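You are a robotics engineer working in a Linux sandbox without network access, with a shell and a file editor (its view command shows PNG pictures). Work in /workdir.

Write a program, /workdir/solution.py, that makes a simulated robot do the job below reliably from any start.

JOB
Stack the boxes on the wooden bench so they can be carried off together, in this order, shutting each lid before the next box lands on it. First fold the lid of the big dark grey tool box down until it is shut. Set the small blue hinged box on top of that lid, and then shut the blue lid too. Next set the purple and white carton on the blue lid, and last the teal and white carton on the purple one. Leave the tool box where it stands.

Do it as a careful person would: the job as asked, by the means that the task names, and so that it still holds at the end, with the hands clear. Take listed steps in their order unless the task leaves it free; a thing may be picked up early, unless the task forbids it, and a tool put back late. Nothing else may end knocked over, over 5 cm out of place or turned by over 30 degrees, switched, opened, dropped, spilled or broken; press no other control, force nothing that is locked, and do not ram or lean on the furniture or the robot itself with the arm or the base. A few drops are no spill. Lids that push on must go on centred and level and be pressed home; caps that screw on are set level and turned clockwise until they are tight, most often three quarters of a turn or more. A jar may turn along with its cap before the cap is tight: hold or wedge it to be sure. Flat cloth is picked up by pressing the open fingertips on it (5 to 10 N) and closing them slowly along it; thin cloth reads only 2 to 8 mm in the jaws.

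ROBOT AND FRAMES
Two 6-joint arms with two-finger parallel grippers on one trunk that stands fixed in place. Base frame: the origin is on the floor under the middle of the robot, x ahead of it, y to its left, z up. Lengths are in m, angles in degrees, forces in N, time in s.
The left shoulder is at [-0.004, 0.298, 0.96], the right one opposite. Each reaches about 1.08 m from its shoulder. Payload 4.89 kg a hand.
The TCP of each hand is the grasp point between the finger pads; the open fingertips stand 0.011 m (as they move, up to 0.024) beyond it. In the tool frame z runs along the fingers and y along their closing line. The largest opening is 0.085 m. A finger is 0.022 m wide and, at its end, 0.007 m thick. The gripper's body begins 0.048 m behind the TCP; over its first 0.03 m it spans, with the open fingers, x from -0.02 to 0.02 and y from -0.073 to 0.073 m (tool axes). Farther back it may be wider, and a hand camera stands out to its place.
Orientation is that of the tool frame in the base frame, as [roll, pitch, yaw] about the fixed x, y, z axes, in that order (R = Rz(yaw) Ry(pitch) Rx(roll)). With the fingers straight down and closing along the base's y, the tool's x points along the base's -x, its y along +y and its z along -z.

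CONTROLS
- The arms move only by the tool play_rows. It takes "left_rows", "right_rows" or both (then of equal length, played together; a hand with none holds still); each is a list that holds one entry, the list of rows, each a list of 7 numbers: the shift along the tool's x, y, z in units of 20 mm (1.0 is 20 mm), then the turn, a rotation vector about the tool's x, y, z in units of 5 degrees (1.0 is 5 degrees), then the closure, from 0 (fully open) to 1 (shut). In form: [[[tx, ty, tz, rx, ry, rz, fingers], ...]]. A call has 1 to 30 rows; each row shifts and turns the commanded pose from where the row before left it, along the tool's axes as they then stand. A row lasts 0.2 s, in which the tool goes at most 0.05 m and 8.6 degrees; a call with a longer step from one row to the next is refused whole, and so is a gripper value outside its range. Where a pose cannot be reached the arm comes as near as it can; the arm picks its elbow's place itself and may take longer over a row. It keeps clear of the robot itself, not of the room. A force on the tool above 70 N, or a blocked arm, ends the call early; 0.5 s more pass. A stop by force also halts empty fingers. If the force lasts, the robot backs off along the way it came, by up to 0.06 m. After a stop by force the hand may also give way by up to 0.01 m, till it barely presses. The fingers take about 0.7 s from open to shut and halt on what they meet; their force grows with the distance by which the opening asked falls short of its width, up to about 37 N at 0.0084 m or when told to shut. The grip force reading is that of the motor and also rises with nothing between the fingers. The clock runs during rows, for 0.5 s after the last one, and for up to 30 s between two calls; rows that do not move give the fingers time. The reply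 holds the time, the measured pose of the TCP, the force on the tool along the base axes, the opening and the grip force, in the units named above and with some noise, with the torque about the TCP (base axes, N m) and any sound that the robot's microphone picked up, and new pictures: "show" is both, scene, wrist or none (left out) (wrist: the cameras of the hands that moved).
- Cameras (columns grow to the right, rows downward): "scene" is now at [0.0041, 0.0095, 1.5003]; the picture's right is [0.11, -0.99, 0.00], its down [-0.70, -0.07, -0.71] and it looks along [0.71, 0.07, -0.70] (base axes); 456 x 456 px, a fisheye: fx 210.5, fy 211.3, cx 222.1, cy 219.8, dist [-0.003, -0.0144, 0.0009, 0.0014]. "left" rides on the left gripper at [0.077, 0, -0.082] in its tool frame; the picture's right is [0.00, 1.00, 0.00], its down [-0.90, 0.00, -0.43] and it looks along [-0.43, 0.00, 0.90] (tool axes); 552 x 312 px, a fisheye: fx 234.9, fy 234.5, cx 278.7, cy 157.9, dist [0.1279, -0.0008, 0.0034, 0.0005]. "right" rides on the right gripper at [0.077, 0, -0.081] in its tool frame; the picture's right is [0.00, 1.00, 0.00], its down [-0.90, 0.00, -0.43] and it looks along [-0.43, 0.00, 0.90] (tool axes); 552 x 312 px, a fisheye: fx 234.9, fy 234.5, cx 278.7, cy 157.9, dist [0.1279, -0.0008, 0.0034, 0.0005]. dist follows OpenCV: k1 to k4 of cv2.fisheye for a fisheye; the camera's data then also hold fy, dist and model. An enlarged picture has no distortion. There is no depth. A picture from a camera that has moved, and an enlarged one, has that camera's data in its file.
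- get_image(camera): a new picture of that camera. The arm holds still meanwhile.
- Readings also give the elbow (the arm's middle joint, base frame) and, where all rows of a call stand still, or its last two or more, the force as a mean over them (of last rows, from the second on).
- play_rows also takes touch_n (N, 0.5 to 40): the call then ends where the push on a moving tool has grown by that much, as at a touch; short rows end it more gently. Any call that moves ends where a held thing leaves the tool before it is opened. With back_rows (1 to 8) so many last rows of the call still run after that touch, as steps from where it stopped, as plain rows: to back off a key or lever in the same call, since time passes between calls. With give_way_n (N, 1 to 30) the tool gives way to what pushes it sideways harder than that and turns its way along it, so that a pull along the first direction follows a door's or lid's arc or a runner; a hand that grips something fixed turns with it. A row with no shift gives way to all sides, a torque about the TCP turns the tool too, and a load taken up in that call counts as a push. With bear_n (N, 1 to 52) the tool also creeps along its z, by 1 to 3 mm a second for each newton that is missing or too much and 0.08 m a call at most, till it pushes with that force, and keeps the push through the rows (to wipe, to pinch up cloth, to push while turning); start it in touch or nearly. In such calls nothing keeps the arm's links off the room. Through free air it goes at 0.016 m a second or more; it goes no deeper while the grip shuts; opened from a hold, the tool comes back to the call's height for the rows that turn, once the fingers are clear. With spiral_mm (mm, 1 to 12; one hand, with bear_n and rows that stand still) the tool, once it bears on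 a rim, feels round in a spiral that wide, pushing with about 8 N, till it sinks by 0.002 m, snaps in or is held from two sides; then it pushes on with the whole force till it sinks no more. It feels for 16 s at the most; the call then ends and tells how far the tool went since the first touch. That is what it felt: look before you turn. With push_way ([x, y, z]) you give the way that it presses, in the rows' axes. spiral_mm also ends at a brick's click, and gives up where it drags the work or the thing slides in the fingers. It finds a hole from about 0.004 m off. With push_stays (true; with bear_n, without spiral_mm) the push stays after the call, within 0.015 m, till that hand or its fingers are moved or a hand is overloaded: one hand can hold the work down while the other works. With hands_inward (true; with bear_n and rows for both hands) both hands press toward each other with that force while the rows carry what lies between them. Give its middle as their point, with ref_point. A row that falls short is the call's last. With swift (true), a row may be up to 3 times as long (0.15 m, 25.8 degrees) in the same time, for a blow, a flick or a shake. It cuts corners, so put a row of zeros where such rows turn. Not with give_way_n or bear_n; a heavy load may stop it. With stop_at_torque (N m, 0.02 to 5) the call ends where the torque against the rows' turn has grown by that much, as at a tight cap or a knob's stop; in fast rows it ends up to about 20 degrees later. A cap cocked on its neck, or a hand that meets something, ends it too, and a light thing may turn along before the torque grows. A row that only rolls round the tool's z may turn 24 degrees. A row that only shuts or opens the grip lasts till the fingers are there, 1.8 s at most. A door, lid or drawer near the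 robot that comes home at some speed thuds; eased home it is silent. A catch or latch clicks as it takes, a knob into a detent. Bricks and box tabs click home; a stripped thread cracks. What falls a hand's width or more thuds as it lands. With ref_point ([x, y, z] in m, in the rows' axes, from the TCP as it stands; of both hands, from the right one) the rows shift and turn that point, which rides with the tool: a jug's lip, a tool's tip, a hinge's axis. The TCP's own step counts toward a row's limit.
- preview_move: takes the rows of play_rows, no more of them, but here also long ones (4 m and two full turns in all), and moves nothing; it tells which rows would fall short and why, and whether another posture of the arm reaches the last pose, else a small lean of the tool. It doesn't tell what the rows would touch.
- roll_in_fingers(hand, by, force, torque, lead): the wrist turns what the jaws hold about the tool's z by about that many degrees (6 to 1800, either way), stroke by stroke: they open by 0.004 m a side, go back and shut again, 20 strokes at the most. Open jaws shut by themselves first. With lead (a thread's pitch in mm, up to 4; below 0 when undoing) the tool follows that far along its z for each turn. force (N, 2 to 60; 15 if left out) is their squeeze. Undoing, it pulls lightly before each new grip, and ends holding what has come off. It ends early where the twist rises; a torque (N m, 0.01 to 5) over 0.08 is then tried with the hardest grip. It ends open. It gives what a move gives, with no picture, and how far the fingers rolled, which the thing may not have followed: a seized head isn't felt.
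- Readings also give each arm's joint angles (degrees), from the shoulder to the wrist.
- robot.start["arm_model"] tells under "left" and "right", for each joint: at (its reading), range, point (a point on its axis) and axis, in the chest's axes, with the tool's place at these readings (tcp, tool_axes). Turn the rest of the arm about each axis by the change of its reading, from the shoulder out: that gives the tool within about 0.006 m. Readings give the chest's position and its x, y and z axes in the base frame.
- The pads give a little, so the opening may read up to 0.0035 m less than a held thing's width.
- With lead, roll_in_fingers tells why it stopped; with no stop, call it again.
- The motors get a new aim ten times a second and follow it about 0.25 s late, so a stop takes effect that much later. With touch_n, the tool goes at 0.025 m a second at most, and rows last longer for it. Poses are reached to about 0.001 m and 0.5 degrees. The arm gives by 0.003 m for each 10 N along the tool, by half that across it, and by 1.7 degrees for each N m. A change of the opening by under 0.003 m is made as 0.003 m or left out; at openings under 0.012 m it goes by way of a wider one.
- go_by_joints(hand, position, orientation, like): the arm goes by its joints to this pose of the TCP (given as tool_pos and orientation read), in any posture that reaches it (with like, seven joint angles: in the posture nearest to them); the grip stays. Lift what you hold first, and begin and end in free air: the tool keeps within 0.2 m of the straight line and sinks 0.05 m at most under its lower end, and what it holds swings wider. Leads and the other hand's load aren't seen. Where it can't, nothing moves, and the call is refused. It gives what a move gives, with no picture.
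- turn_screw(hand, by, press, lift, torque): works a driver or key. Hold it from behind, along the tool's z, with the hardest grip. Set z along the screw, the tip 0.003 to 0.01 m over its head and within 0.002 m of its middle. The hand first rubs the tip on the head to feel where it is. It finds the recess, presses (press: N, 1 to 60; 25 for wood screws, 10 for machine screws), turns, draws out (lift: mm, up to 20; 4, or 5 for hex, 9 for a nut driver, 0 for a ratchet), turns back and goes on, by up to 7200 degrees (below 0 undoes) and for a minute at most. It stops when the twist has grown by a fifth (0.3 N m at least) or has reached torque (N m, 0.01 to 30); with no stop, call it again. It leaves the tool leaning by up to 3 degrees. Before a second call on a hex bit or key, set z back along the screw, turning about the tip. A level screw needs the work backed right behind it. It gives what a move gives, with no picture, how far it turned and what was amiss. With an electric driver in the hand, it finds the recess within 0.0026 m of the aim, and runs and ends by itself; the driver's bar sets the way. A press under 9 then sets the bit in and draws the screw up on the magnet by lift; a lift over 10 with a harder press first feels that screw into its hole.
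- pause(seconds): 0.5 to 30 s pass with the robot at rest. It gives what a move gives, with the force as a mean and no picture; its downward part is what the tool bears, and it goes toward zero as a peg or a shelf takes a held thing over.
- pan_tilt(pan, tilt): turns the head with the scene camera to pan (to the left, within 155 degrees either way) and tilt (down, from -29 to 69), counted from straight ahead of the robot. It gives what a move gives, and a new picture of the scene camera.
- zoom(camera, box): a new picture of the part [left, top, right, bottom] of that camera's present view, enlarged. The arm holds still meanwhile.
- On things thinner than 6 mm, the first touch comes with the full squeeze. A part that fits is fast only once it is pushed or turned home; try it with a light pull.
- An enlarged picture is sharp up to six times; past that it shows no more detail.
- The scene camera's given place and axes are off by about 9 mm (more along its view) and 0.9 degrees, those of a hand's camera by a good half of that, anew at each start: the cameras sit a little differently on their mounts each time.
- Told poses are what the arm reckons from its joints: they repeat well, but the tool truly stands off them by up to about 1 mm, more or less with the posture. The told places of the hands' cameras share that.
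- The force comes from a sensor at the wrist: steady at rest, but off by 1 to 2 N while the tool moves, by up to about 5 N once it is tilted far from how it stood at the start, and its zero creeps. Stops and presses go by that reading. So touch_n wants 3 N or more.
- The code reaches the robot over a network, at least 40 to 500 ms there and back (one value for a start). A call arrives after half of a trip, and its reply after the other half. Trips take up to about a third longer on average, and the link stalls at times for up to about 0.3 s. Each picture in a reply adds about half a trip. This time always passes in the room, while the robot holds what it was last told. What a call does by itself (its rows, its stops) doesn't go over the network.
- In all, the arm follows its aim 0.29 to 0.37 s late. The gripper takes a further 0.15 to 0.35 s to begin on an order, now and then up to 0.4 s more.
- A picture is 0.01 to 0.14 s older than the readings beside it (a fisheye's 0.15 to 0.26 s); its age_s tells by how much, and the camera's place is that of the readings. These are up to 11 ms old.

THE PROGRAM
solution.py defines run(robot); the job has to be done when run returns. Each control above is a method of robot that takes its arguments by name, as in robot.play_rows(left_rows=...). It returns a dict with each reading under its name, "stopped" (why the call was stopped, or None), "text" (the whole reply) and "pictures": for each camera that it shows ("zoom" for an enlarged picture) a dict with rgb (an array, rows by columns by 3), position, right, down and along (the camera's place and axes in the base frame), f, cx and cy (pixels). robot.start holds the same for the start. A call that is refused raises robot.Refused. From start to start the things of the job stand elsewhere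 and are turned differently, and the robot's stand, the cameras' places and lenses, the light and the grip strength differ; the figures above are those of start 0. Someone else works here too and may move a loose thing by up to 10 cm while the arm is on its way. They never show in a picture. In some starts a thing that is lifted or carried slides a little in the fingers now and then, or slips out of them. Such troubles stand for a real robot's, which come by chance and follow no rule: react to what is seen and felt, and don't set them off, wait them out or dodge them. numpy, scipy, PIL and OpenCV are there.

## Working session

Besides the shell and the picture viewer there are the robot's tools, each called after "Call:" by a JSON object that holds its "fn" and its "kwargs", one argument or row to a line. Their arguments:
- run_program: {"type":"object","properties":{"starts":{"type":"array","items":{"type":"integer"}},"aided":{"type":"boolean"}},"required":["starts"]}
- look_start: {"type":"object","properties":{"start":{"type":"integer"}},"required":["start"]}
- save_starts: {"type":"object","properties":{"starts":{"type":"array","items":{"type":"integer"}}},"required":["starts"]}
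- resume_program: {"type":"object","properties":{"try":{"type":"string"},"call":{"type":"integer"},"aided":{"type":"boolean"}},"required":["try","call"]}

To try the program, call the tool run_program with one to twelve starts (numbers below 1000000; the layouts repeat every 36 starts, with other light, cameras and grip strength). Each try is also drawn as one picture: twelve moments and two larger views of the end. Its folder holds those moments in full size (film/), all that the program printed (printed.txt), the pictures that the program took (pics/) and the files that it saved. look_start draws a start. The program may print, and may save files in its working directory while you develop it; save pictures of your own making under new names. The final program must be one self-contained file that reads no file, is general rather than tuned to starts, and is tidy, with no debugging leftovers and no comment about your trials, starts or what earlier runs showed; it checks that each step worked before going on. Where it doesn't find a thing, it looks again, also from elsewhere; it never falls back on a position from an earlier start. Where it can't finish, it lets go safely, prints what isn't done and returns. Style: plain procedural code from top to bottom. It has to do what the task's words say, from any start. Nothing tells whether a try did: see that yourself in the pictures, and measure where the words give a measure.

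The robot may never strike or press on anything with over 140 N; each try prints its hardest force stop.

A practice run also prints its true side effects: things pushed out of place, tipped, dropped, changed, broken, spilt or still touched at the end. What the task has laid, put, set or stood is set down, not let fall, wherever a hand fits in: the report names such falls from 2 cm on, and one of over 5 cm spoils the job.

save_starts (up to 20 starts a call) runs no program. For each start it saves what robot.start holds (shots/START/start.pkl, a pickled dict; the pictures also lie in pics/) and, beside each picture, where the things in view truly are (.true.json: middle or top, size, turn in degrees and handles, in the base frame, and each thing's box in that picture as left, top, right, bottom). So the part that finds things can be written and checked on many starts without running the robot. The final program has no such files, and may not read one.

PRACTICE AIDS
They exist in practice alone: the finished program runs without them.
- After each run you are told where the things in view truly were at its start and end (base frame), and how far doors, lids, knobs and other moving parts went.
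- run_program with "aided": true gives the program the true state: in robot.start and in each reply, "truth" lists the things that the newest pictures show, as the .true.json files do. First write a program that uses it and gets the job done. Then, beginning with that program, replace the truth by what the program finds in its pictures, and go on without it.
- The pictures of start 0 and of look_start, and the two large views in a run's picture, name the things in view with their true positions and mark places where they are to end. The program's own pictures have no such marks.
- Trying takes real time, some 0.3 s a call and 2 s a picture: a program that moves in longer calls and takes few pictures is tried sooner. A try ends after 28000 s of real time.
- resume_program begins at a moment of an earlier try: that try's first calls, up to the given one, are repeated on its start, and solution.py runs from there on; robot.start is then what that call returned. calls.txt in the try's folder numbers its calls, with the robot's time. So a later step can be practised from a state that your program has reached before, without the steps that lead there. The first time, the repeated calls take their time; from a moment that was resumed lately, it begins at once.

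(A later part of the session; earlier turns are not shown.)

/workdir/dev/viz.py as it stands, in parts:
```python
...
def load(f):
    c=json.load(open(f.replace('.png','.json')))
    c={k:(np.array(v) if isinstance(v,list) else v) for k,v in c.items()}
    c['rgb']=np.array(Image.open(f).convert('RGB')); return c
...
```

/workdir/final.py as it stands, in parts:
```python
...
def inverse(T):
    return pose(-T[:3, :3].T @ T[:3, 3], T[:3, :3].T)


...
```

Call:
{"fn": "run_program", "kwargs": {
  "starts": [22,23,24,25,26,28,29,30,31,32,33,34],
  "aided": true
}}

```text
start 22: the program ran to its end; ended at 377 s after 161 calls; force stops 0; side effects: none; picture: runs/034_start22/film.png
truly, at the start (base frame, m): second tool box lid middle [0.94, 0.1, 1.117], turned to 105.0 degrees (shut 0.0, open 105.0); lunch box middle [0.893, -0.255, 0.921], turned 99.0 degrees; lunch box lid middle [0.782, -0.272, 1.01], turned to 105.0 degrees (shut 0.0, open 105.0); staple carton middle [0.703, 0.423, 0.922], turned -87.0 degrees; anchor carton middle [0.908, 0.398, 0.922], turned -77.0 degrees
truly, at the end (base frame, m): second tool box lid middle [0.763, 0.101, 1.067], turned to -0.0 degrees (shut 0.0, open 105.0); lunch box middle [0.755, -0.056, 1.101], turned -3.0 degrees; lunch box lid middle [0.755, -0.059, 1.146], turned to -0.0 degrees (shut 0.0, open 105.0); staple carton middle [0.757, -0.044, 1.176], turned -18.0 degrees; anchor carton middle [0.757, -0.045, 1.221], turned -18.0 degrees
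truly, parts that move: second tool box lid turns from 0 (shut) to 105 (open) degrees: 105 at the start, -0 to 105 on the way, -0 at the end; lunch box lid turns from 0 (shut) to 105 (open) degrees: 105 at the start, -0 to 105 on the way, -0 at the end; key blank drawer slides from 0 (shut) to 160 (open) mm: -0 at the start, -0 to -0 on the way, -0 at the end; cord cleat drawer slides from 0 (shut) to 160 (open) mm: 0 at the start, 0 to 0 on the way, 0 at the end; mending plate drawer slides from 0 (shut) to 160 (open) mm: -0 at the start, -0 to -0 on the way, -0 at the end; top fitting chest drawer slides from 0 (shut) to 215 (open) mm: 0 at the start, 0 to 0 on the way, 0 at the end; second fitting chest drawer slides from 0 (shut) to 215 (open) mm: 0 at the start, 0 to 0 on the way, 0 at the end; third fitting chest drawer slides from 0 (shut) to 215 (open) mm: 0 at the start, 0 to 0 on the way, 0 at the end
The boxes are shut and stacked.

start 23: the program ran to its end; ended at 358 s after 142 calls; force stops 0; side effects: none; picture: runs/034_start23/film.png
truly, at the start (base frame, m): second tool box lid middle [0.945, 0.044, 1.117], turned to 105.0 degrees (shut 0.0, open 105.0); lunch box middle [0.723, -0.53, 0.921], turned -20.0 degrees; lunch box lid middle [0.761, -0.425, 1.01], turned to 105.0 degrees (shut 0.0, open 105.0); staple carton middle [0.761, 0.349, 0.922], turned 102.0 degrees; anchor carton middle [0.928, 0.323, 0.922], turned -75.0 degrees
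truly, at the end (base frame, m): second tool box lid middle [0.768, 0.044, 1.067], turned to -0.0 degrees (shut 0.0, open 105.0); lunch box middle [0.762, -0.108, 1.101], turned -2.0 degrees; lunch box lid middle [0.762, -0.111, 1.147], turned to -0.0 degrees (shut 0.0, open 105.0); staple carton middle [0.767, -0.1, 1.176], turned 163.0 degrees; anchor carton middle [0.765, -0.1, 1.221], turned -17.0 degrees
truly, parts that move: second tool box lid turns from 0 (shut) to 105 (open) degrees: 105 at the start, -0 to 105 on the way, -0 at the end; lunch box lid turns from 0 (shut) to 105 (open) degrees: 105 at the start, -0 to 105 on the way, -0 at the end; key blank drawer slides from 0 (shut) to 160 (open) mm: -0 at the start, -0 to -0 on the way, -0 at the end; cord cleat drawer slides from 0 (shut) to 160 (open) mm: 0 at the start, 0 to 0 on the way, 0 at the end; mending plate drawer slides from 0 (shut) to 160 (open) mm: -0 at the start, -0 to -0 on the way, -0 at the end; closet rod socket drawer slides from 0 (shut) to 160 (open) mm: -0 at the start, -0 to -0 on the way, -0 at the end; stair button drawer slides from 0 (shut) to 160 (open) mm: 0 at the start, 0 to 0 on the way, 0 at the end; hinge pin drawer slides from 0 (shut) to 160 (open) mm: 0 at the start, 0 to 0 on the way, 0 at the end
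The boxes are shut and stacked.

start 24: the program ran to its end; ended at 311 s after 143 calls; force stops 0; side effects: none; picture: runs/034_start24/film.png
truly, at the start (base frame, m): second tool box lid middle [0.945, 0.069, 1.117], turned to 105.0 degrees (shut 0.0, open 105.0); lunch box middle [0.721, -0.307, 0.921], turned -148.0 degrees; lunch box lid middle [0.781, -0.402, 1.01], turned to 105.0 degrees (shut 0.0, open 105.0); staple carton middle [0.726, 0.355, 0.922], turned -132.0 degrees; anchor carton middle [0.879, 0.43, 0.922], turned 37.0 degrees
truly, at the end (base frame, m): second tool box lid middle [0.769, 0.069, 1.067], turned to -0.0 degrees (shut 0.0, open 105.0); lunch box middle [0.762, -0.086, 1.101], turned -3.0 degrees; lunch box lid middle [0.762, -0.088, 1.147], turned to -0.0 degrees (shut 0.0, open 105.0); staple carton middle [0.764, -0.077, 1.176], turned -18.0 degrees; anchor carton middle [0.763, -0.076, 1.221], turned -18.0 degrees
truly, parts that move: second tool box lid turns from 0 (shut) to 105 (open) degrees: 105 at the start, -0 to 105 on the way, -0 at the end; lunch box lid turns from 0 (shut) to 105 (open) degrees: 105 at the start, -0 to 105 on the way, -0 at the end; key blank drawer slides from 0 (shut) to 160 (open) mm: -0 at the start, -0 to -0 on the way, -0 at the end; cord cleat drawer slides from 0 (shut) to 160 (open) mm: 0 at the start, 0 to 0 on the way, 0 at the end; mending plate drawer slides from 0 (shut) to 160 (open) mm: -0 at the start, -0 to -0 on the way, -0 at the end; top fitting chest drawer slides from 0 (shut) to 215 (open) mm: 0 at the start, 0 to 0 on the way, 0 at the end; second fitting chest drawer slides from 0 (shut) to 215 (open) mm: 0 at the start, 0 to 0 on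 the way, 0 at the end; third fitting chest drawer slides from 0 (shut) to 215 (open) mm: 0 at the start, 0 to 0 on the way, 0 at the end
The boxes are shut and stacked.

start 25: the program ran to its end; ended at 319 s after 143 calls; force stops 0; side effects: none; picture: runs/034_start25/film.png
truly, at the start (base frame, m): second tool box lid middle [0.895, 0.067, 1.117], turned to 105.0 degrees (shut 0.0, open 105.0); lunch box middle [0.677, -0.382, 0.921], turned 108.0 degrees; lunch box lid middle [0.57, -0.416, 1.01], turned to 105.0 degrees (shut 0.0, open 105.0); staple carton middle [0.641, 0.472, 0.922], turned 26.0 degrees; anchor carton middle [0.811, 0.406, 0.922], turned 119.0 degrees
truly, at the end (base frame, m): second tool box lid middle [0.718, 0.067, 1.067], turned to -0.0 degrees (shut 0.0, open 105.0); lunch box middle [0.709, -0.088, 1.101], turned -3.0 degrees; lunch box lid middle [0.709, -0.091, 1.146], turned to -0.0 degrees (shut 0.0, open 105.0); staple carton middle [0.711, -0.079, 1.176], turned 162.0 degrees; anchor carton middle [0.71, -0.079, 1.221], turned 162.0 degrees
truly, parts that move: second tool box lid turns from 0 (shut) to 105 (open) degrees: 105 at the start, -0 to 105 on the way, -0 at the end; lunch box lid turns from 0 (shut) to 105 (open) degrees: 105 at the start, -0 to 105 on the way, -0 at the end; key blank drawer slides from 0 (shut) to 160 (open) mm: -0 at the start, -0 to -0 on the way, -0 at the end; cord cleat drawer slides from 0 (shut) to 160 (open) mm: 0 at the start, 0 to 0 on the way, 0 at the end; mending plate drawer slides from 0 (shut) to 160 (open) mm: 0 at the start, 0 to 0 on the way, 0 at the end; top fitting chest drawer slides from 0 (shut) to 215 (open) mm: 0 at the start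, 0 to 0 on the way, 0 at the end; second fitting chest drawer slides from 0 (shut) to 215 (open) mm: 0 at the start, 0 to 0 on the way, 0 at the end; third fitting chest drawer slides from 0 (shut) to 215 (open) mm: 0 at the start, 0 to 0 on the way, 0 at the end
The boxes are shut and stacked.

start 26: the program ran to its end; ended at 326 s after 149 calls; force stops 0; side effects: none; picture: runs/034_start26/film.png
truly, at the start (base frame, m): second tool box lid middle [0.928, 0.05, 1.117], turned to 105.0 degrees (shut 0.0, open 105.0); lunch box middle [0.721, -0.427, 0.921], turned 39.0 degrees; lunch box lid middle [0.65, -0.34, 1.01], turned to 105.0 degrees (shut 0.0, open 105.0); staple carton middle [0.847, 0.351, 0.922], turned 62.0 degrees; anchor carton middle [0.724, 0.51, 0.922], turned -18.0 degrees
truly, at the end (base frame, m): second tool box lid middle [0.751, 0.05, 1.067], turned to -0.0 degrees (shut 0.0, open 105.0); lunch box middle [0.744, -0.103, 1.101], turned -2.0 degrees; lunch box lid middle [0.744, -0.106, 1.147], turned to -0.0 degrees (shut 0.0, open 105.0); staple carton middle [0.746, -0.095, 1.176], turned 162.0 degrees; anchor carton middle [0.749, -0.095, 1.221], turned 162.0 degrees
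truly, parts that move: second tool box lid turns from 0 (shut) to 105 (open) degrees: 105 at the start, -0 to 105 on the way, -0 at the end; lunch box lid turns from 0 (shut) to 105 (open) degrees: 105 at the start, -0 to 105 on the way, -0 at the end; key blank drawer slides from 0 (shut) to 160 (open) mm: -0 at the start, -0 to -0 on the way, -0 at the end; cord cleat drawer slides from 0 (shut) to 160 (open) mm: 0 at the start, 0 to 0 on the way, 0 at the end; mending plate drawer slides from 0 (shut) to 160 (open) mm: -0 at the start, -0 to -0 on the way, -0 at the end; closet rod socket drawer slides from 0 (shut) to 160 (open) mm: 0 at the start, 0 to 0 on the way, 0 at the end; stair button drawer slides from 0 (shut) to 160 (open) mm: 0 at the start, 0 to 0 on the way, 0 at the end; top fitting chest drawer slides from 0 (shut) to 215 (open) mm: 0 at the start, 0 to 0 on the way, 0 at the end
The boxes are shut and stacked.

start 28: the program ran to its end; ended at 312 s after 146 calls; force stops 0; side effects: none; picture: runs/034_start28/film.png
truly, at the start (base frame, m): second tool box lid middle [0.918, 0.05, 1.117], turned to 105.0 degrees (shut 0.0, open 105.0); lunch box middle [0.791, -0.419, 0.921], turned -146.0 degrees; lunch box lid middle [0.854, -0.511, 1.01], turned to 105.0 degrees (shut 0.0, open 105.0); staple carton middle [0.9, 0.355, 0.922], turned 34.0 degrees
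truly, at the end (base frame, m): second tool box lid middle [0.74, 0.051, 1.067], turned to -0.0 degrees (shut 0.0, open 105.0); lunch box middle [0.735, -0.106, 1.101], turned -1.0 degrees; lunch box lid middle [0.735, -0.108, 1.146], turned to -0.0 degrees (shut 0.0, open 105.0); staple carton middle [0.739, -0.098, 1.176], turned -31.0 degrees; anchor carton middle [0.737, -0.097, 1.221], turned 148.0 degrees
truly, parts that move: second tool box lid turns from 0 (shut) to 105 (open) degrees: 105 at the start, -0 to 105 on the way, -0 at the end; lunch box lid turns from 0 (shut) to 105 (open) degrees: 105 at the start, -0 to 105 on the way, -0 at the end; key blank drawer slides from 0 (shut) to 160 (open) mm: -0 at the start, -0 to -0 on the way, -0 at the end; cord cleat drawer slides from 0 (shut) to 160 (open) mm: 0 at the start, 0 to 0 on the way, 0 at the end; mending plate drawer slides from 0 (shut) to 160 (open) mm: 0 at the start, 0 to 0 on the way, 0 at the end; top fitting chest drawer slides from 0 (shut) to 215 (open) mm: 0 at the start, 0 to 0 on the way, 0 at the end; second fitting chest drawer slides from 0 (shut) to 215 (open) mm: 0 at the start, 0 to 0 on the way, 0 at the end; third fitting chest drawer slides from 0 (shut) to 215 (open) mm: 0 at the start, 0 to 0 on the way, 0 at the end
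The boxes are shut and stacked.

start 29: the program ran to its end; ended at 342 s after 150 calls; force stops 0; side effects: none; picture: runs/034_start29/film.png
truly, at the start (base frame, m): second tool box lid middle [0.945, 0.032, 1.117], turned to 105.0 degrees (shut 0.0, open 105.0); lunch box middle [0.715, -0.421, 0.921], turned -166.0 degrees; lunch box lid middle [0.742, -0.529, 1.01], turned to 105.0 degrees (shut 0.0, open 105.0); staple carton middle [0.931, 0.295, 0.922], turned 147.0 degrees
truly, at the end (base frame, m): second tool box lid middle [0.768, 0.032, 1.067], turned to -0.0 degrees (shut 0.0, open 105.0); lunch box middle [0.765, -0.125, 1.101], turned -1.0 degrees; lunch box lid middle [0.765, -0.128, 1.146], turned to -0.0 degrees (shut 0.0, open 105.0); staple carton middle [0.767, -0.114, 1.176], turned 164.0 degrees; anchor carton middle [0.768, -0.114, 1.221], turned -16.0 degrees
truly, parts that move: second tool box lid turns from 0 (shut) to 105 (open) degrees: 105 at the start, -0 to 105 on the way, -0 at the end; lunch box lid turns from 0 (shut) to 105 (open) degrees: 105 at the start, -0 to 105 on the way, -0 at the end; key blank drawer slides from 0 (shut) to 160 (open) mm: -0 at the start, -0 to -0 on the way, -0 at the end; cord cleat drawer slides from 0 (shut) to 160 (open) mm: 0 at the start, 0 to 0 on the way, 0 at the end; mending plate drawer slides from 0 (shut) to 160 (open) mm: -0 at the start, -0 to -0 on the way, -0 at the end; closet rod socket drawer slides from 0 (shut) to 160 (open) mm: 0 at the start, 0 to 0 on the way, 0 at the end; stair button drawer slides from 0 (shut) to 160 (open) mm: 0 at the start, 0 to 0 on the way, 0 at the end; hinge pin drawer slides from 0 (shut) to 160 (open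) mm: 0 at the start, 0 to 0 on the way, 0 at the end
The boxes are shut and stacked.

start 30: the program ran to its end; ended at 396 s after 180 calls; force stops 0; side effects: none; picture: runs/034_start30/film.png
truly, at the start (base frame, m): second tool box lid middle [0.942, 0.1, 1.117], turned to 105.0 degrees (shut 0.0, open 105.0); lunch box middle [0.819, -0.273, 0.921], turned -126.0 degrees; lunch box lid middle [0.91, -0.338, 1.01], turned to 105.0 degrees (shut 0.0, open 105.0); staple carton middle [0.687, 0.4, 0.922], turned 90.0 degrees; anchor carton middle [0.802, 0.421, 0.922], turned -34.0 degrees
truly, at the end (base frame, m): second tool box lid middle [0.765, 0.101, 1.067], turned to -0.0 degrees (shut 0.0, open 105.0); lunch box middle [0.76, -0.053, 1.101], turned -3.0 degrees; lunch box lid middle [0.76, -0.055, 1.146], turned to -0.0 degrees (shut 0.0, open 105.0); staple carton middle [0.762, -0.043, 1.176], turned 162.0 degrees; anchor carton middle [0.762, -0.045, 1.221], turned 163.0 degrees
truly, parts that move: second tool box lid turns from 0 (shut) to 105 (open) degrees: 105 at the start, -0 to 105 on the way, -0 at the end; lunch box lid turns from 0 (shut) to 105 (open) degrees: 105 at the start, -0 to 105 on the way, -0 at the end; key blank drawer slides from 0 (shut) to 160 (open) mm: -0 at the start, -0 to -0 on the way, -0 at the end; cord cleat drawer slides from 0 (shut) to 160 (open) mm: 0 at the start, 0 to 0 on the way, 0 at the end; mending plate drawer slides from 0 (shut) to 160 (open) mm: -0 at the start, -0 to -0 on the way, -0 at the end; top fitting chest drawer slides from 0 (shut) to 215 (open) mm: 0 at the start, 0 to 0 on the way, 0 at the end; second fitting chest drawer slides from 0 (shut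) to 215 (open) mm: 0 at the start, 0 to 0 on the way, 0 at the end; third fitting chest drawer slides from 0 (shut) to 215 (open) mm: 0 at the start, 0 to 0 on the way, 0 at the end
The boxes are shut and stacked.

start 31: the program ran to its end; ended at 365 s after 163 calls; force stops 0; side effects: none; picture: runs/034_start31/film.png
truly, at the start (base frame, m): second tool box lid middle [0.853, 0.1, 1.117], turned to 105.0 degrees (shut 0.0, open 105.0); lunch box middle [0.739, -0.427, 0.921], turned 132.0 degrees; lunch box lid middle [0.656, -0.502, 1.01], turned to 105.0 degrees (shut 0.0, open 105.0); staple carton middle [0.623, 0.621, 0.922], turned -172.0 degrees; anchor carton middle [0.921, 0.38, 0.922], turned 113.0 degrees
truly, at the end (base frame, m): second tool box lid middle [0.677, 0.101, 1.067], turned to -0.0 degrees (shut 0.0, open 105.0); lunch box middle [0.668, -0.055, 1.101], turned -3.0 degrees; lunch box lid middle [0.668, -0.058, 1.146], turned to -0.0 degrees (shut 0.0, open 105.0); staple carton middle [0.671, -0.047, 1.176], turned 162.0 degrees; anchor carton middle [0.669, -0.049, 1.221], turned 162.0 degrees
truly, parts that move: second tool box lid turns from 0 (shut) to 105 (open) degrees: 105 at the start, -0 to 105 on the way, -0 at the end; lunch box lid turns from 0 (shut) to 105 (open) degrees: 105 at the start, -0 to 105 on the way, -0 at the end; key blank drawer slides from 0 (shut) to 160 (open) mm: -0 at the start, -0 to -0 on the way, -0 at the end; cord cleat drawer slides from 0 (shut) to 160 (open) mm: 0 at the start, 0 to 0 on the way, 0 at the end; mending plate drawer slides from 0 (shut) to 160 (open) mm: -0 at the start, -0 to -0 on the way, -0 at the end; top fitting chest drawer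 slides from 0 (shut) to 215 (open) mm: 0 at the start, 0 to 0 on the way, 0 at the end; second fitting chest drawer slides from 0 (shut) to 215 (open) mm: 0 at the start, 0 to 0 on the way, 0 at the end; third fitting chest drawer slides from 0 (shut) to 215 (open) mm: 0 at the start, 0 to 0 on the way, 0 at the end
The boxes are shut and stacked.

start 32: the program ran to its end; ended at 290 s after 133 calls; force stops 0; side effects: none; picture: runs/034_start32/film.png
truly, at the start (base frame, m): second tool box lid middle [0.895, 0.003, 1.117], turned to 105.0 degrees (shut 0.0, open 105.0); lunch box middle [0.754, -0.554, 0.921], turned -6.0 degrees; lunch box lid middle [0.766, -0.443, 1.01], turned to 105.0 degrees (shut 0.0, open 105.0); staple carton middle [0.681, 0.3, 0.922], turned -45.0 degrees; anchor carton middle [0.843, 0.34, 0.922], turned -115.0 degrees
truly, at the end (base frame, m): second tool box lid middle [0.718, 0.003, 1.067], turned to -0.0 degrees (shut 0.0, open 105.0); lunch box middle [0.712, -0.153, 1.101], turned -2.0 degrees; lunch box lid middle [0.712, -0.156, 1.146], turned to -0.0 degrees (shut 0.0, open 105.0); staple carton middle [0.716, -0.143, 1.176], turned -17.0 degrees; anchor carton middle [0.714, -0.142, 1.221], turned -17.0 degrees
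truly, parts that move: second tool box lid turns from 0 (shut) to 105 (open) degrees: 105 at the start, -0 to 105 on the way, -0 at the end; lunch box lid turns from 0 (shut) to 105 (open) degrees: 105 at the start, -0 to 105 on the way, -0 at the end; cord cleat drawer slides from 0 (shut) to 160 (open) mm: 0 at the start, 0 to 0 on the way, 0 at the end; top fitting chest drawer slides from 0 (shut) to 215 (open) mm: 0 at the start, 0 to 0 on the way, 0 at the end; second fitting chest drawer slides from 0 (shut) to 215 (open) mm: 0 at the start, 0 to 0 on the way, 0 at the end; third fitting chest drawer slides from 0 (shut) to 215 (open) mm: 0 at the start, 0 to 0 on the way, 0 at the end; bottom fitting chest drawer slides from 0 (shut) to 215 (open) mm: 0 at the start, 0 to 0 on the way, 0 at the end; stair button drawer slides from 0 (shut) to 160 (open) mm: 0 at the start, 0 to 0 on the way, 0 at the end
The boxes are shut and stacked.

start 33: the program ran to its end; ended at 308 s after 145 calls; force stops 0; side effects: none; picture: runs/034_start33/film.png
truly, at the start (base frame, m): second tool box lid middle [0.9, 0.0, 1.117], turned to 105.0 degrees (shut 0.0, open 105.0); lunch box middle [0.759, -0.435, 0.921], turned 45.0 degrees; lunch box lid middle [0.68, -0.356, 1.01], turned to 105.0 degrees (shut 0.0, open 105.0); staple carton middle [0.744, 0.363, 0.922], turned -78.0 degrees; anchor carton middle [0.882, 0.246, 0.922], turned -82.0 degrees
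truly, at the end (base frame, m): second tool box lid middle [0.724, 0.0, 1.067], turned to -0.0 degrees (shut 0.0, open 105.0); lunch box middle [0.722, -0.156, 1.101], turned -2.0 degrees; lunch box lid middle [0.722, -0.159, 1.146], turned to -0.0 degrees (shut 0.0, open 105.0); staple carton middle [0.722, -0.147, 1.176], turned -17.0 degrees; anchor carton middle [0.721, -0.146, 1.221], turned -17.0 degrees
truly, parts that move: second tool box lid turns from 0 (shut) to 105 (open) degrees: 105 at the start, -0 to 105 on the way, -0 at the end; lunch box lid turns from 0 (shut) to 105 (open) degrees: 105 at the start, -0 to 105 on the way, -0 at the end; key blank drawer slides from 0 (shut) to 160 (open) mm: -0 at the start, -0 to -0 on the way, -0 at the end; cord cleat drawer slides from 0 (shut) to 160 (open) mm: 0 at the start, 0 to 0 on the way, 0 at the end; mending plate drawer slides from 0 (shut) to 160 (open) mm: -0 at the start, -0 to -0 on the way, -0 at the end; top fitting chest drawer slides from 0 (shut) to 215 (open) mm: 0 at the start, 0 to 0 on the way, 0 at the end; second fitting chest drawer slides from 0 (shut) to 215 (open) mm: 0 at the start, 0 to 0 on the way, 0 at the end; third fitting chest drawer slides from 0 (shut) to 215 (open) mm: 0 at the start, 0 to 0 on the way, 0 at the end
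The boxes are shut and stacked.

start 34: the program ran to its end; ended at 176 s after 87 calls; force stops 3, the hardest at 168 N; side effects: none; picture: runs/034_start34/film.png
truly, at the start (base frame, m): second tool box lid middle [0.896, 0.1, 1.117], turned to 105.0 degrees (shut 0.0, open 105.0); lunch box middle [0.8, -0.396, 0.921], turned -165.0 degrees; lunch box lid middle [0.829, -0.504, 1.01], turned to 105.0 degrees (shut 0.0, open 105.0); staple carton middle [0.654, 0.471, 0.922], turned -118.0 degrees; anchor carton middle [0.933, 0.473, 0.922], turned 94.0 degrees
truly, at the end (base frame, m): second tool box lid middle [0.72, 0.1, 1.067], turned to -0.0 degrees (shut 0.0, open 105.0); lunch box middle [0.8, -0.396, 0.921], turned -165.0 degrees; lunch box lid middle [0.829, -0.504, 1.01], turned to 105.0 degrees (shut 0.0, open 105.0); staple carton middle [0.654, 0.471, 0.922], turned -118.0 degrees; anchor carton middle [0.933, 0.473, 0.922], turned 94.0 degrees
truly, parts that move: second tool box lid turns from 0 (shut) to 105 (open) degrees: 105 at the start, -0 to 105 on the way, -0 at the end; lunch box lid turns from 0 (shut) to 105 (open) degrees: 105 at the start, 105 to 105 on the way, 105 at the end; key blank drawer slides from 0 (shut) to 160 (open) mm: 0 at the start, 0 to 0 on the way, 0 at the end; cord cleat drawer slides from 0 (shut) to 160 (open) mm: 0 at the start, 0 to 0 on the way, 0 at the end; mending plate drawer slides from 0 (shut) to 160 (open) mm: 0 at the start, 0 to 0 on the way, 0 at the end; top fitting chest drawer slides from 0 (shut) to 215 (open) mm: 0 at the start, 0 to 0 on the way, 0 at the end; second fitting chest drawer slides from 0 (shut) to 215 (open) mm: 0 at the start, 0 to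 0 on the way, 0 at the end; third fitting chest drawer slides from 0 (shut) to 215 (open) mm: 0 at the start, 0 to 0 on the way, -0 at the end
Could not set the blue box on the tool box: the right hand was stopped on its way (stopped in row 6 (right hand): the force on the tool passed its limit at 157 N (the readings are from after the stop); the commanded pose is now the measured one).
Could not set the blue box on the tool box: the right hand was stopped on its way (stopped in row 6 (right hand): the force on the tool passed its limit at 168 N (the readings are from after the stop); the commanded pose is now the measured one).
Not done: set the blue box on the tool box; shut the blue box; set the purple carton on the blue box; set the teal carton on the purple one.
```

```bash
cd /workdir && python3 dev/sm.py 034; cat runs/034_start34/trace.txt | cut -c1-260 | tail -50; tail -40 runs/034_start34/calls.txt | cut -c1-200
```

```text
034_start22 b:R0b b:R0 slid(3.4,-7.2,13.9,t8) p:L20 t:L25
034_start23 b:R0 p:L30 t:L35 NOTAKE t:L35
034_start24 b:R0 p:L25 t:L30 NOTAKE t:L30
034_start25 b:R0 p:L15 t:L25
034_start26 b:R0 p:L25 t:L30
034_start28 b:R0 p:L20 noplan drag(0.2 0.7 0.5 yaw 0.1) t:L30
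034_start29 b:R0 p:L30 noplan drag(0.7 2.0 0.5 yaw 0.5) t:L35
034_start30 b:R5 SLIP5 b:R5 p:L20 t:L25 SLIP6 t:L25
034_start31 b:R0 SLIP5 b:R0 p:L10 NOTAKE p:L10 t:L15
034_start32 b:R0 p:L25 t:L30
034_start33 b:R0 p:L30 NOTAKE p:L30 t:L35
034_start34 b:R0 STOP[stopped in row 2 (right hand): the force on the tool pa] STOP[stopped in row 3 (right hand): the arm was blocked (han] NOTAKE b:R0 STOP[stopped in row 6 (right hand): the force on the tool pa] b:R0 STOP[stopped in row 6 (right hand): the force on the tool pa]
  4     7 calibrate left [-1.1 -1.3 -8.6]
  8    17 calibrate right [1.  3.5 6.3]
 12    20    search tool box (0.734 0.118 0.900 1) q 0.93 s 1.00 0.0s
 12    20    search tool box (0.734 0.119 0.900 1) q 0.94 s 0.50 0.0s
 15    27    search tool box (0.726 0.099 0.900 -1) err 4.7 -1.4 0.5 yaw -0.7 tilt 0/0 q 0.89 s 1.00 0.1s
 15    27    search purple carton (0.659 0.469 0.900 -118) err 5.1 -2.2 0.5 yaw -0.3 tilt 0/0 q 0.81 s 1.00 0.1s
 15    27    search teal carton (0.948 0.474 0.900 98) err 14.5 1.2 0.5 yaw 3.7 tilt 0/0 q 0.92 s 0.28 0.1s
 15    27 inspect left tool box True
 15    27    fit survey [ 0.008   0.0197 -0.0015] q 0.92 s 1.00
 15    27    search blue box (0.826 -0.407 0.900 -75) err 25.8 -11.5 0.5 yaw 0.4 tilt 0/0 q 0.94 s 0.71 0.2s
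 15    27    search blue box (0.824 -0.403 0.900 -76) err 23.9 -7.1 0.5 yaw -0.6 tilt 0/0 q 0.93 s 1.00 0.1s
 38    74 fold tool True (0.726 0.099 0.900 -1) err 4.7 -1.4 -0.5 yaw -0.7 tilt 0/0 [2.4, 105.0]
 42    81    fit find_handle [ 0.728   0.097  -1.7496] q 0.78 s 1.00
 42    81 handle True (0.728 0.097 0.900 -2) err 7.0 -3.0 -0.5 yaw -1.7 tilt 0/0
 46    87     ['heard: click']
 49    94 press tool box True [-0.0, 105.0]
 52    98    fit find_handle [ 0.7236  0.0978 -1.6664] q 0.79 s 1.00
 52    98 handle True (0.724 0.098 0.900 -2) err 2.6 -2.2 -0.5 yaw -1.7 tilt 0/0
 57   110    search blue box (0.800 -0.398 0.900 -75) err -0.2 -1.9 0.5 yaw -0.2 tilt 0/0 q 0.98 s 0.50 0.1s
 60   117    search blue box (0.801 -0.395 0.900 -75) err 1.5 1.3 0.5 yaw -0.2 tilt 0/0 q 0.96 s 0.99 0.1s
 60   117 inspect right blue box True
 60   117 plan blue box right goal (0.719 -0.060 1.079 88) grip (0.03 0.10) lean 0 0.1s
 62   119    STOP stopped in row 2 (right hand): the force on the tool passed its limit at 84 N (the readings are from after the stop); the commanded pose is now the me
 64   123    fit take [  0.8012  -0.3962 -75.3324] q 0.97 s 0.50
 65   123    STOP stopped in row 3 (right hand): the arm was blocked (hand on something outside); the commanded pose is now the measured one
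 68   130 take blue box False w 0.0356 0.0 Fz -0.1 (0.791 -0.395 1.015 -74) err -11.3 0.6 115.7 yaw 0.5 tilt 7/0
 72   137    search blue box (0.800 -0.398 0.900 -75) err -0.4 -1.8 0.5 yaw -0.2 tilt 0/0 q 0.98 s 0.53 0.1s
 75   143    search blue box (0.802 -0.395 0.900 -75) err 1.6 1.3 0.5 yaw -0.2 tilt 0/0 q 0.96 s 0.99 0.1s
 75   143 inspect right blue box True
 75   143 plan blue box right goal (0.719 -0.060 1.079 88) grip (0.03 0.10) lean 0 0.1s
 76   143    STOP stopped in row 6 (right hand): the force on the tool passed its limit at 157 N (the readings are from after the stop); the commanded pose is now the m
 81   160    search blue box (0.800 -0.398 0.900 -75) err -0.2 -1.7 0.5 yaw -0.3 tilt 0/0 q 0.98 s 0.53 0.1s
 84   166    search blue box (0.802 -0.394 0.900 -75) err 1.9 1.5 0.5 yaw -0.2 tilt 0/0 q 0.96 s 0.99 0.1s
 84   166 inspect right blue box True
 84   166 plan blue box right goal (0.719 -0.060 1.079 88) grip (0.03 0.10) lean 0 0.1s
 85   166    STOP stopped in row 6 (right hand): the force on the tool passed its limit at 168 N (the readings are from after the stop); the commanded pose is now the m
 87   176 end [('tool box', array([0.721, 0.1  , 0.9  , 0.   , 0.   ])), ('blue box', array([  0.8  ,  -0.396,   0.9  , -75.   ,   0.   ])), ('purple carton', array([   0.654,    0.471,    0.9  , -118.   ,    0.   ])), ('teal carton', array([ 0.933,  0.473,  0
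48 93.0 s play_rows
49 94.2 s play_rows
50 96.7 s play_rows
51 97.7 s play_rows
52 97.8 s zoom
53 104.0 s play_rows
54 105.0 s play_rows
55 109.2 s play_rows
56 110.2 s play_rows
57 110.3 s zoom
58 115.7 s play_rows
59 116.7 s play_rows
60 116.8 s zoom
61 119.3 s play_rows
62 120.4 s play_rows
63 122.6 s play_rows
64 122.7 s zoom
65 124.8 s play_rows
66 126.0 s play_rows
67 127.6 s play_rows
68 129.6 s play_rows
69 134.7 s play_rows
70 135.7 s play_rows
71 136.7 s play_rows
72 136.9 s zoom
73 142.2 s play_rows
74 143.2 s play_rows
75 143.3 s zoom
76 145.8 s play_rows
77 151.8 s play_rows
78 152.8 s play_rows
79 157.9 s play_rows
80 159.8 s play_rows
81 159.9 s zoom
82 165.3 s play_rows
83 166.3 s play_rows
84 166.4 s zoom
85 168.8 s play_rows
86 174.9 s play_rows
87 175.9 s play_rows
```

View /workdir/runs/034_start34/film.png

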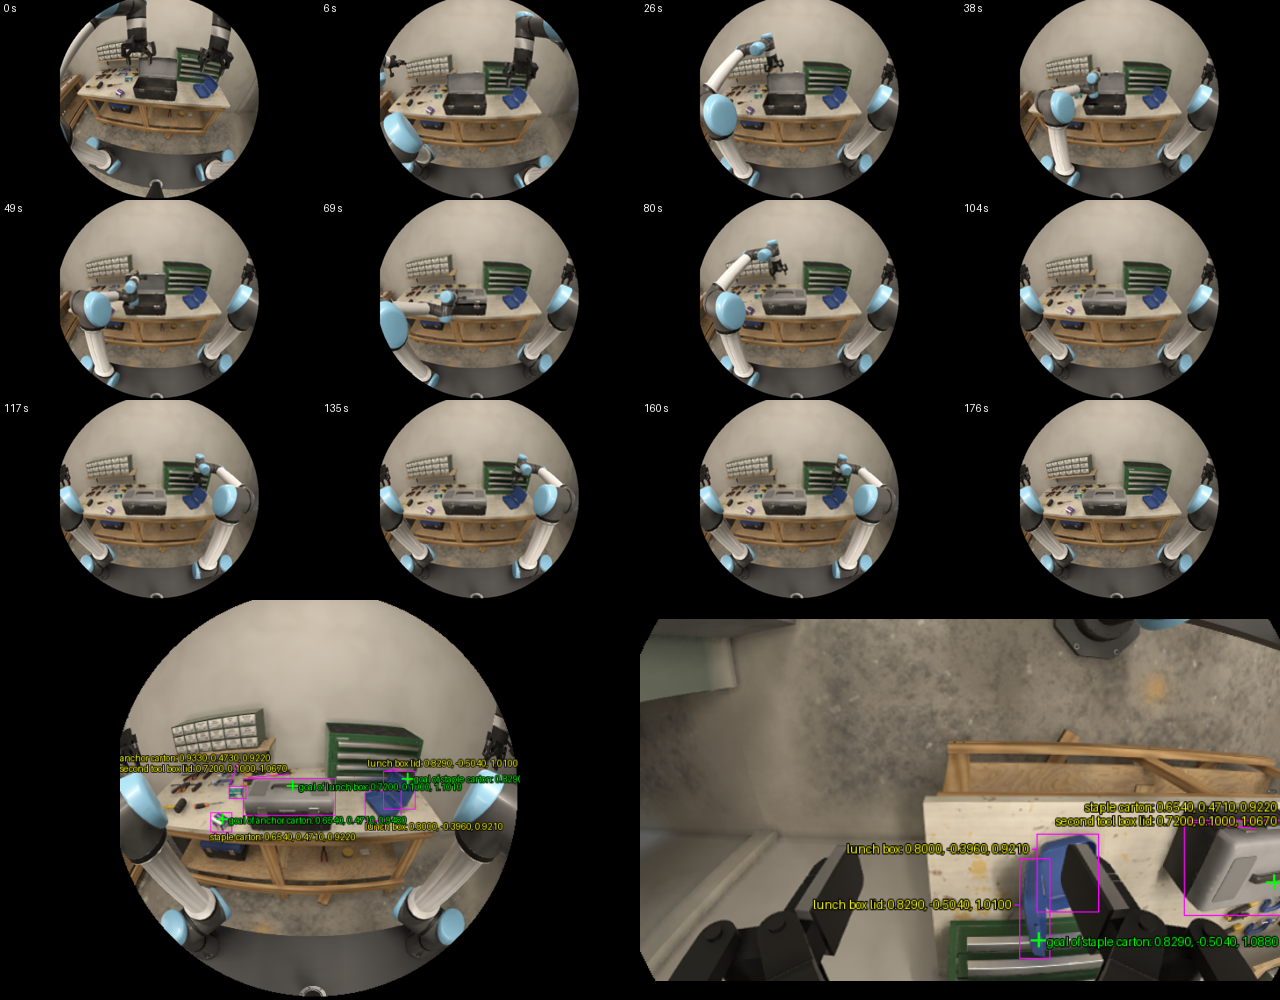

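```bash
cd /workdir && cat > dev/c1.py <<'E'
import sys,glob,pickle,numpy as np
sys.path.insert(0,'/workdir')
import final as F
for d in sorted(sum((glob.glob('/workdir/runs/%s*'%p) for p in sys.argv[1:]),[])):
    try: s=pickle.load(open(d+'/state.pkl','rb')); L=pickle.load(open(d+'/log.pkl','rb'))
    except Exception as e: continue
    tr=L[-1]['truth']
    ch=[v for k,v in tr.items() if 'chest drawer' in k]
    sh=[v for k,v in tr.items() if 'drawer' in k and 'chest' not in k]
    f=s['furniture']; into,half=f[1]; c=F.inverse(into)[:3,3]
    front=c[0]-half[0]
    hx=min(v['handles'][0][0] for v in ch) if ch else np.nan
    sx=min(v['handles'][0][0] for v in sh) if sh else np.nan
    sf=F.inverse(f[2][0])[0,3]-f[2][1][0] if len(f)>2 else np.nan
    print(d[14:],'model front %.3f handle %.3f diff %.0f'%(front,hx,(hx-front)*1000),'y',ch and ch[0]['centre'][1], '| shelf model %.3f true %.3f diff %.0f'%(sf,sx,(sx-sf)*1000),'box %.3f'%tr['tool box']['centre'][0],'corr',np.round(s['correction']['scene'][:3,3]*1000))
E
python3 dev/c1.py 026 033 034; python3 dev/lv.py 034_start34 dev/out.png 3 450
```

```text
026_start1 model front 0.968 handle 0.958 diff -10 y -0.45 | shelf model 1.083 true 1.078 diff -5 box 0.832 corr [ 3.  6. 15.]
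026_start16 model front 1.038 handle 1.008 diff -30 y -0.45 | shelf model 1.153 true 1.128 diff -25 box 0.819 corr [ -8. -11. -11.]
026_start20 model front 0.991 handle 0.958 diff -33 y -0.45 | shelf model 1.106 true 1.078 diff -28 box 0.812 corr [-7. 13. 14.]
026_start27 model front 0.971 handle 0.958 diff -13 y -0.4 | shelf model 1.086 true 1.078 diff -8 box 0.828 corr [ -5.  -6. -21.]
026_start6 model front 0.964 handle 0.958 diff -6 y -0.5 | shelf model 1.079 true 1.078 diff -1 box 0.815 corr [-9. 13. -0.]
033_start10 model front 0.958 handle 0.958 diff -0 y -0.5 | shelf model 1.073 true 1.078 diff 5 box 0.769 corr [ 2. 11. 13.]
033_start11 model front 0.995 handle 0.958 diff -37 y -0.45 | shelf model 1.110 true 1.078 diff -32 box 0.808 corr [4. 4. 5.]
033_start12 model front 0.943 handle 0.908 diff -35 y -0.5 | shelf model 1.058 true 1.028 diff -30 box 0.782 corr [  2. -12.   1.]
033_start14 model front 0.924 handle 0.908 diff -16 y -0.45 | shelf model 1.039 true 1.028 diff -11 box 0.756 corr [8. 3. 7.]
033_start15 model front 0.990 handle 0.958 diff -32 y -0.45 | shelf model 1.105 true 1.078 diff -27 box 0.770 corr [-8. 10. -3.]
033_start17 model front 0.935 handle 0.908 diff -27 y -0.45 | shelf model 1.050 true 1.028 diff -22 box 0.720 corr [ 5. 10.  0.]
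033_start18 model front 0.958 handle 0.958 diff 0 y -0.45 | shelf model 1.073 true 1.078 diff 5 box 0.719 corr [  0. -11.   2.]
033_start19 model front 0.951 handle 0.908 diff -43 y -0.45 | shelf model 1.066 true 1.028 diff -38 box 0.719 corr [ 7. 10. -0.]
033_start21 model front 0.995 handle 0.958 diff -37 y -0.5 | shelf model 1.110 true 1.078 diff -32 box 0.770 corr [10.  4. -1.]
033_start9 model front 1.018 handle 1.008 diff -10 y -0.45 | shelf model 1.133 true 1.128 diff -5 box 0.766 corr [-8. -3. -1.]
034_start22 model front 1.030 handle 1.008 diff -22 y -0.4 | shelf model 1.145 true 1.128 diff -17 box 0.764 corr [ 5. -5. -4.]
034_start23 model front 0.957 handle 0.958 diff 1 y -0.5 | shelf model 1.072 true 1.078 diff 6 box 0.769 corr [6. 5. 0.]
034_start24 model front 0.986 handle 0.958 diff -28 y -0.4 | shelf model 1.101 true 1.078 diff -23 box 0.770 corr [ -2.  -6. -17.]
034_start25 model front 0.915 handle 0.908 diff -7 y -0.4 | shelf model 1.030 true 1.028 diff -2 box 0.719 corr [11. -4.  4.]
034_start26 model front 0.933 handle 0.908 diff -25 y -0.45 | shelf model 1.048 true 1.028 diff -20 box 0.752 corr [-11.  14. -25.]
034_start28 model front 0.976 handle 0.958 diff -18 y -0.45 | shelf model 1.091 true 1.078 diff -13 box 0.741 corr [ 5. -6. 27.]
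034_start29 model front 0.974 handle 0.958 diff -16 y -0.5 | shelf model 1.089 true 1.078 diff -11 box 0.769 corr [-10. -17. -12.]
034_start30 model front 1.012 handle 1.008 diff -4 y -0.4 | shelf model 1.127 true 1.128 diff 1 box 0.766 corr [  4. -10. -15.]
034_start31 model front 0.915 handle 0.908 diff -7 y -0.4 | shelf model 1.030 true 1.028 diff -2 box 0.678 corr [  6. -16.  19.]
034_start32 model front 0.928 handle 0.908 diff -20 y -0.45 | shelf model 1.043 true 1.028 diff -15 box 0.719 corr [ 1. -6.  1.]
034_start33 model front 0.963 handle 0.958 diff -5 y -0.5 | shelf model 1.078 true 1.078 diff -0 box 0.725 corr [-18.   1.   2.]
034_start34 model front 0.994 handle 0.958 diff -36 y -0.4 | shelf model 1.109 true 1.078 diff -31 box 0.721 corr [20.  3. -8.]
(2250, 1350, 3)
```

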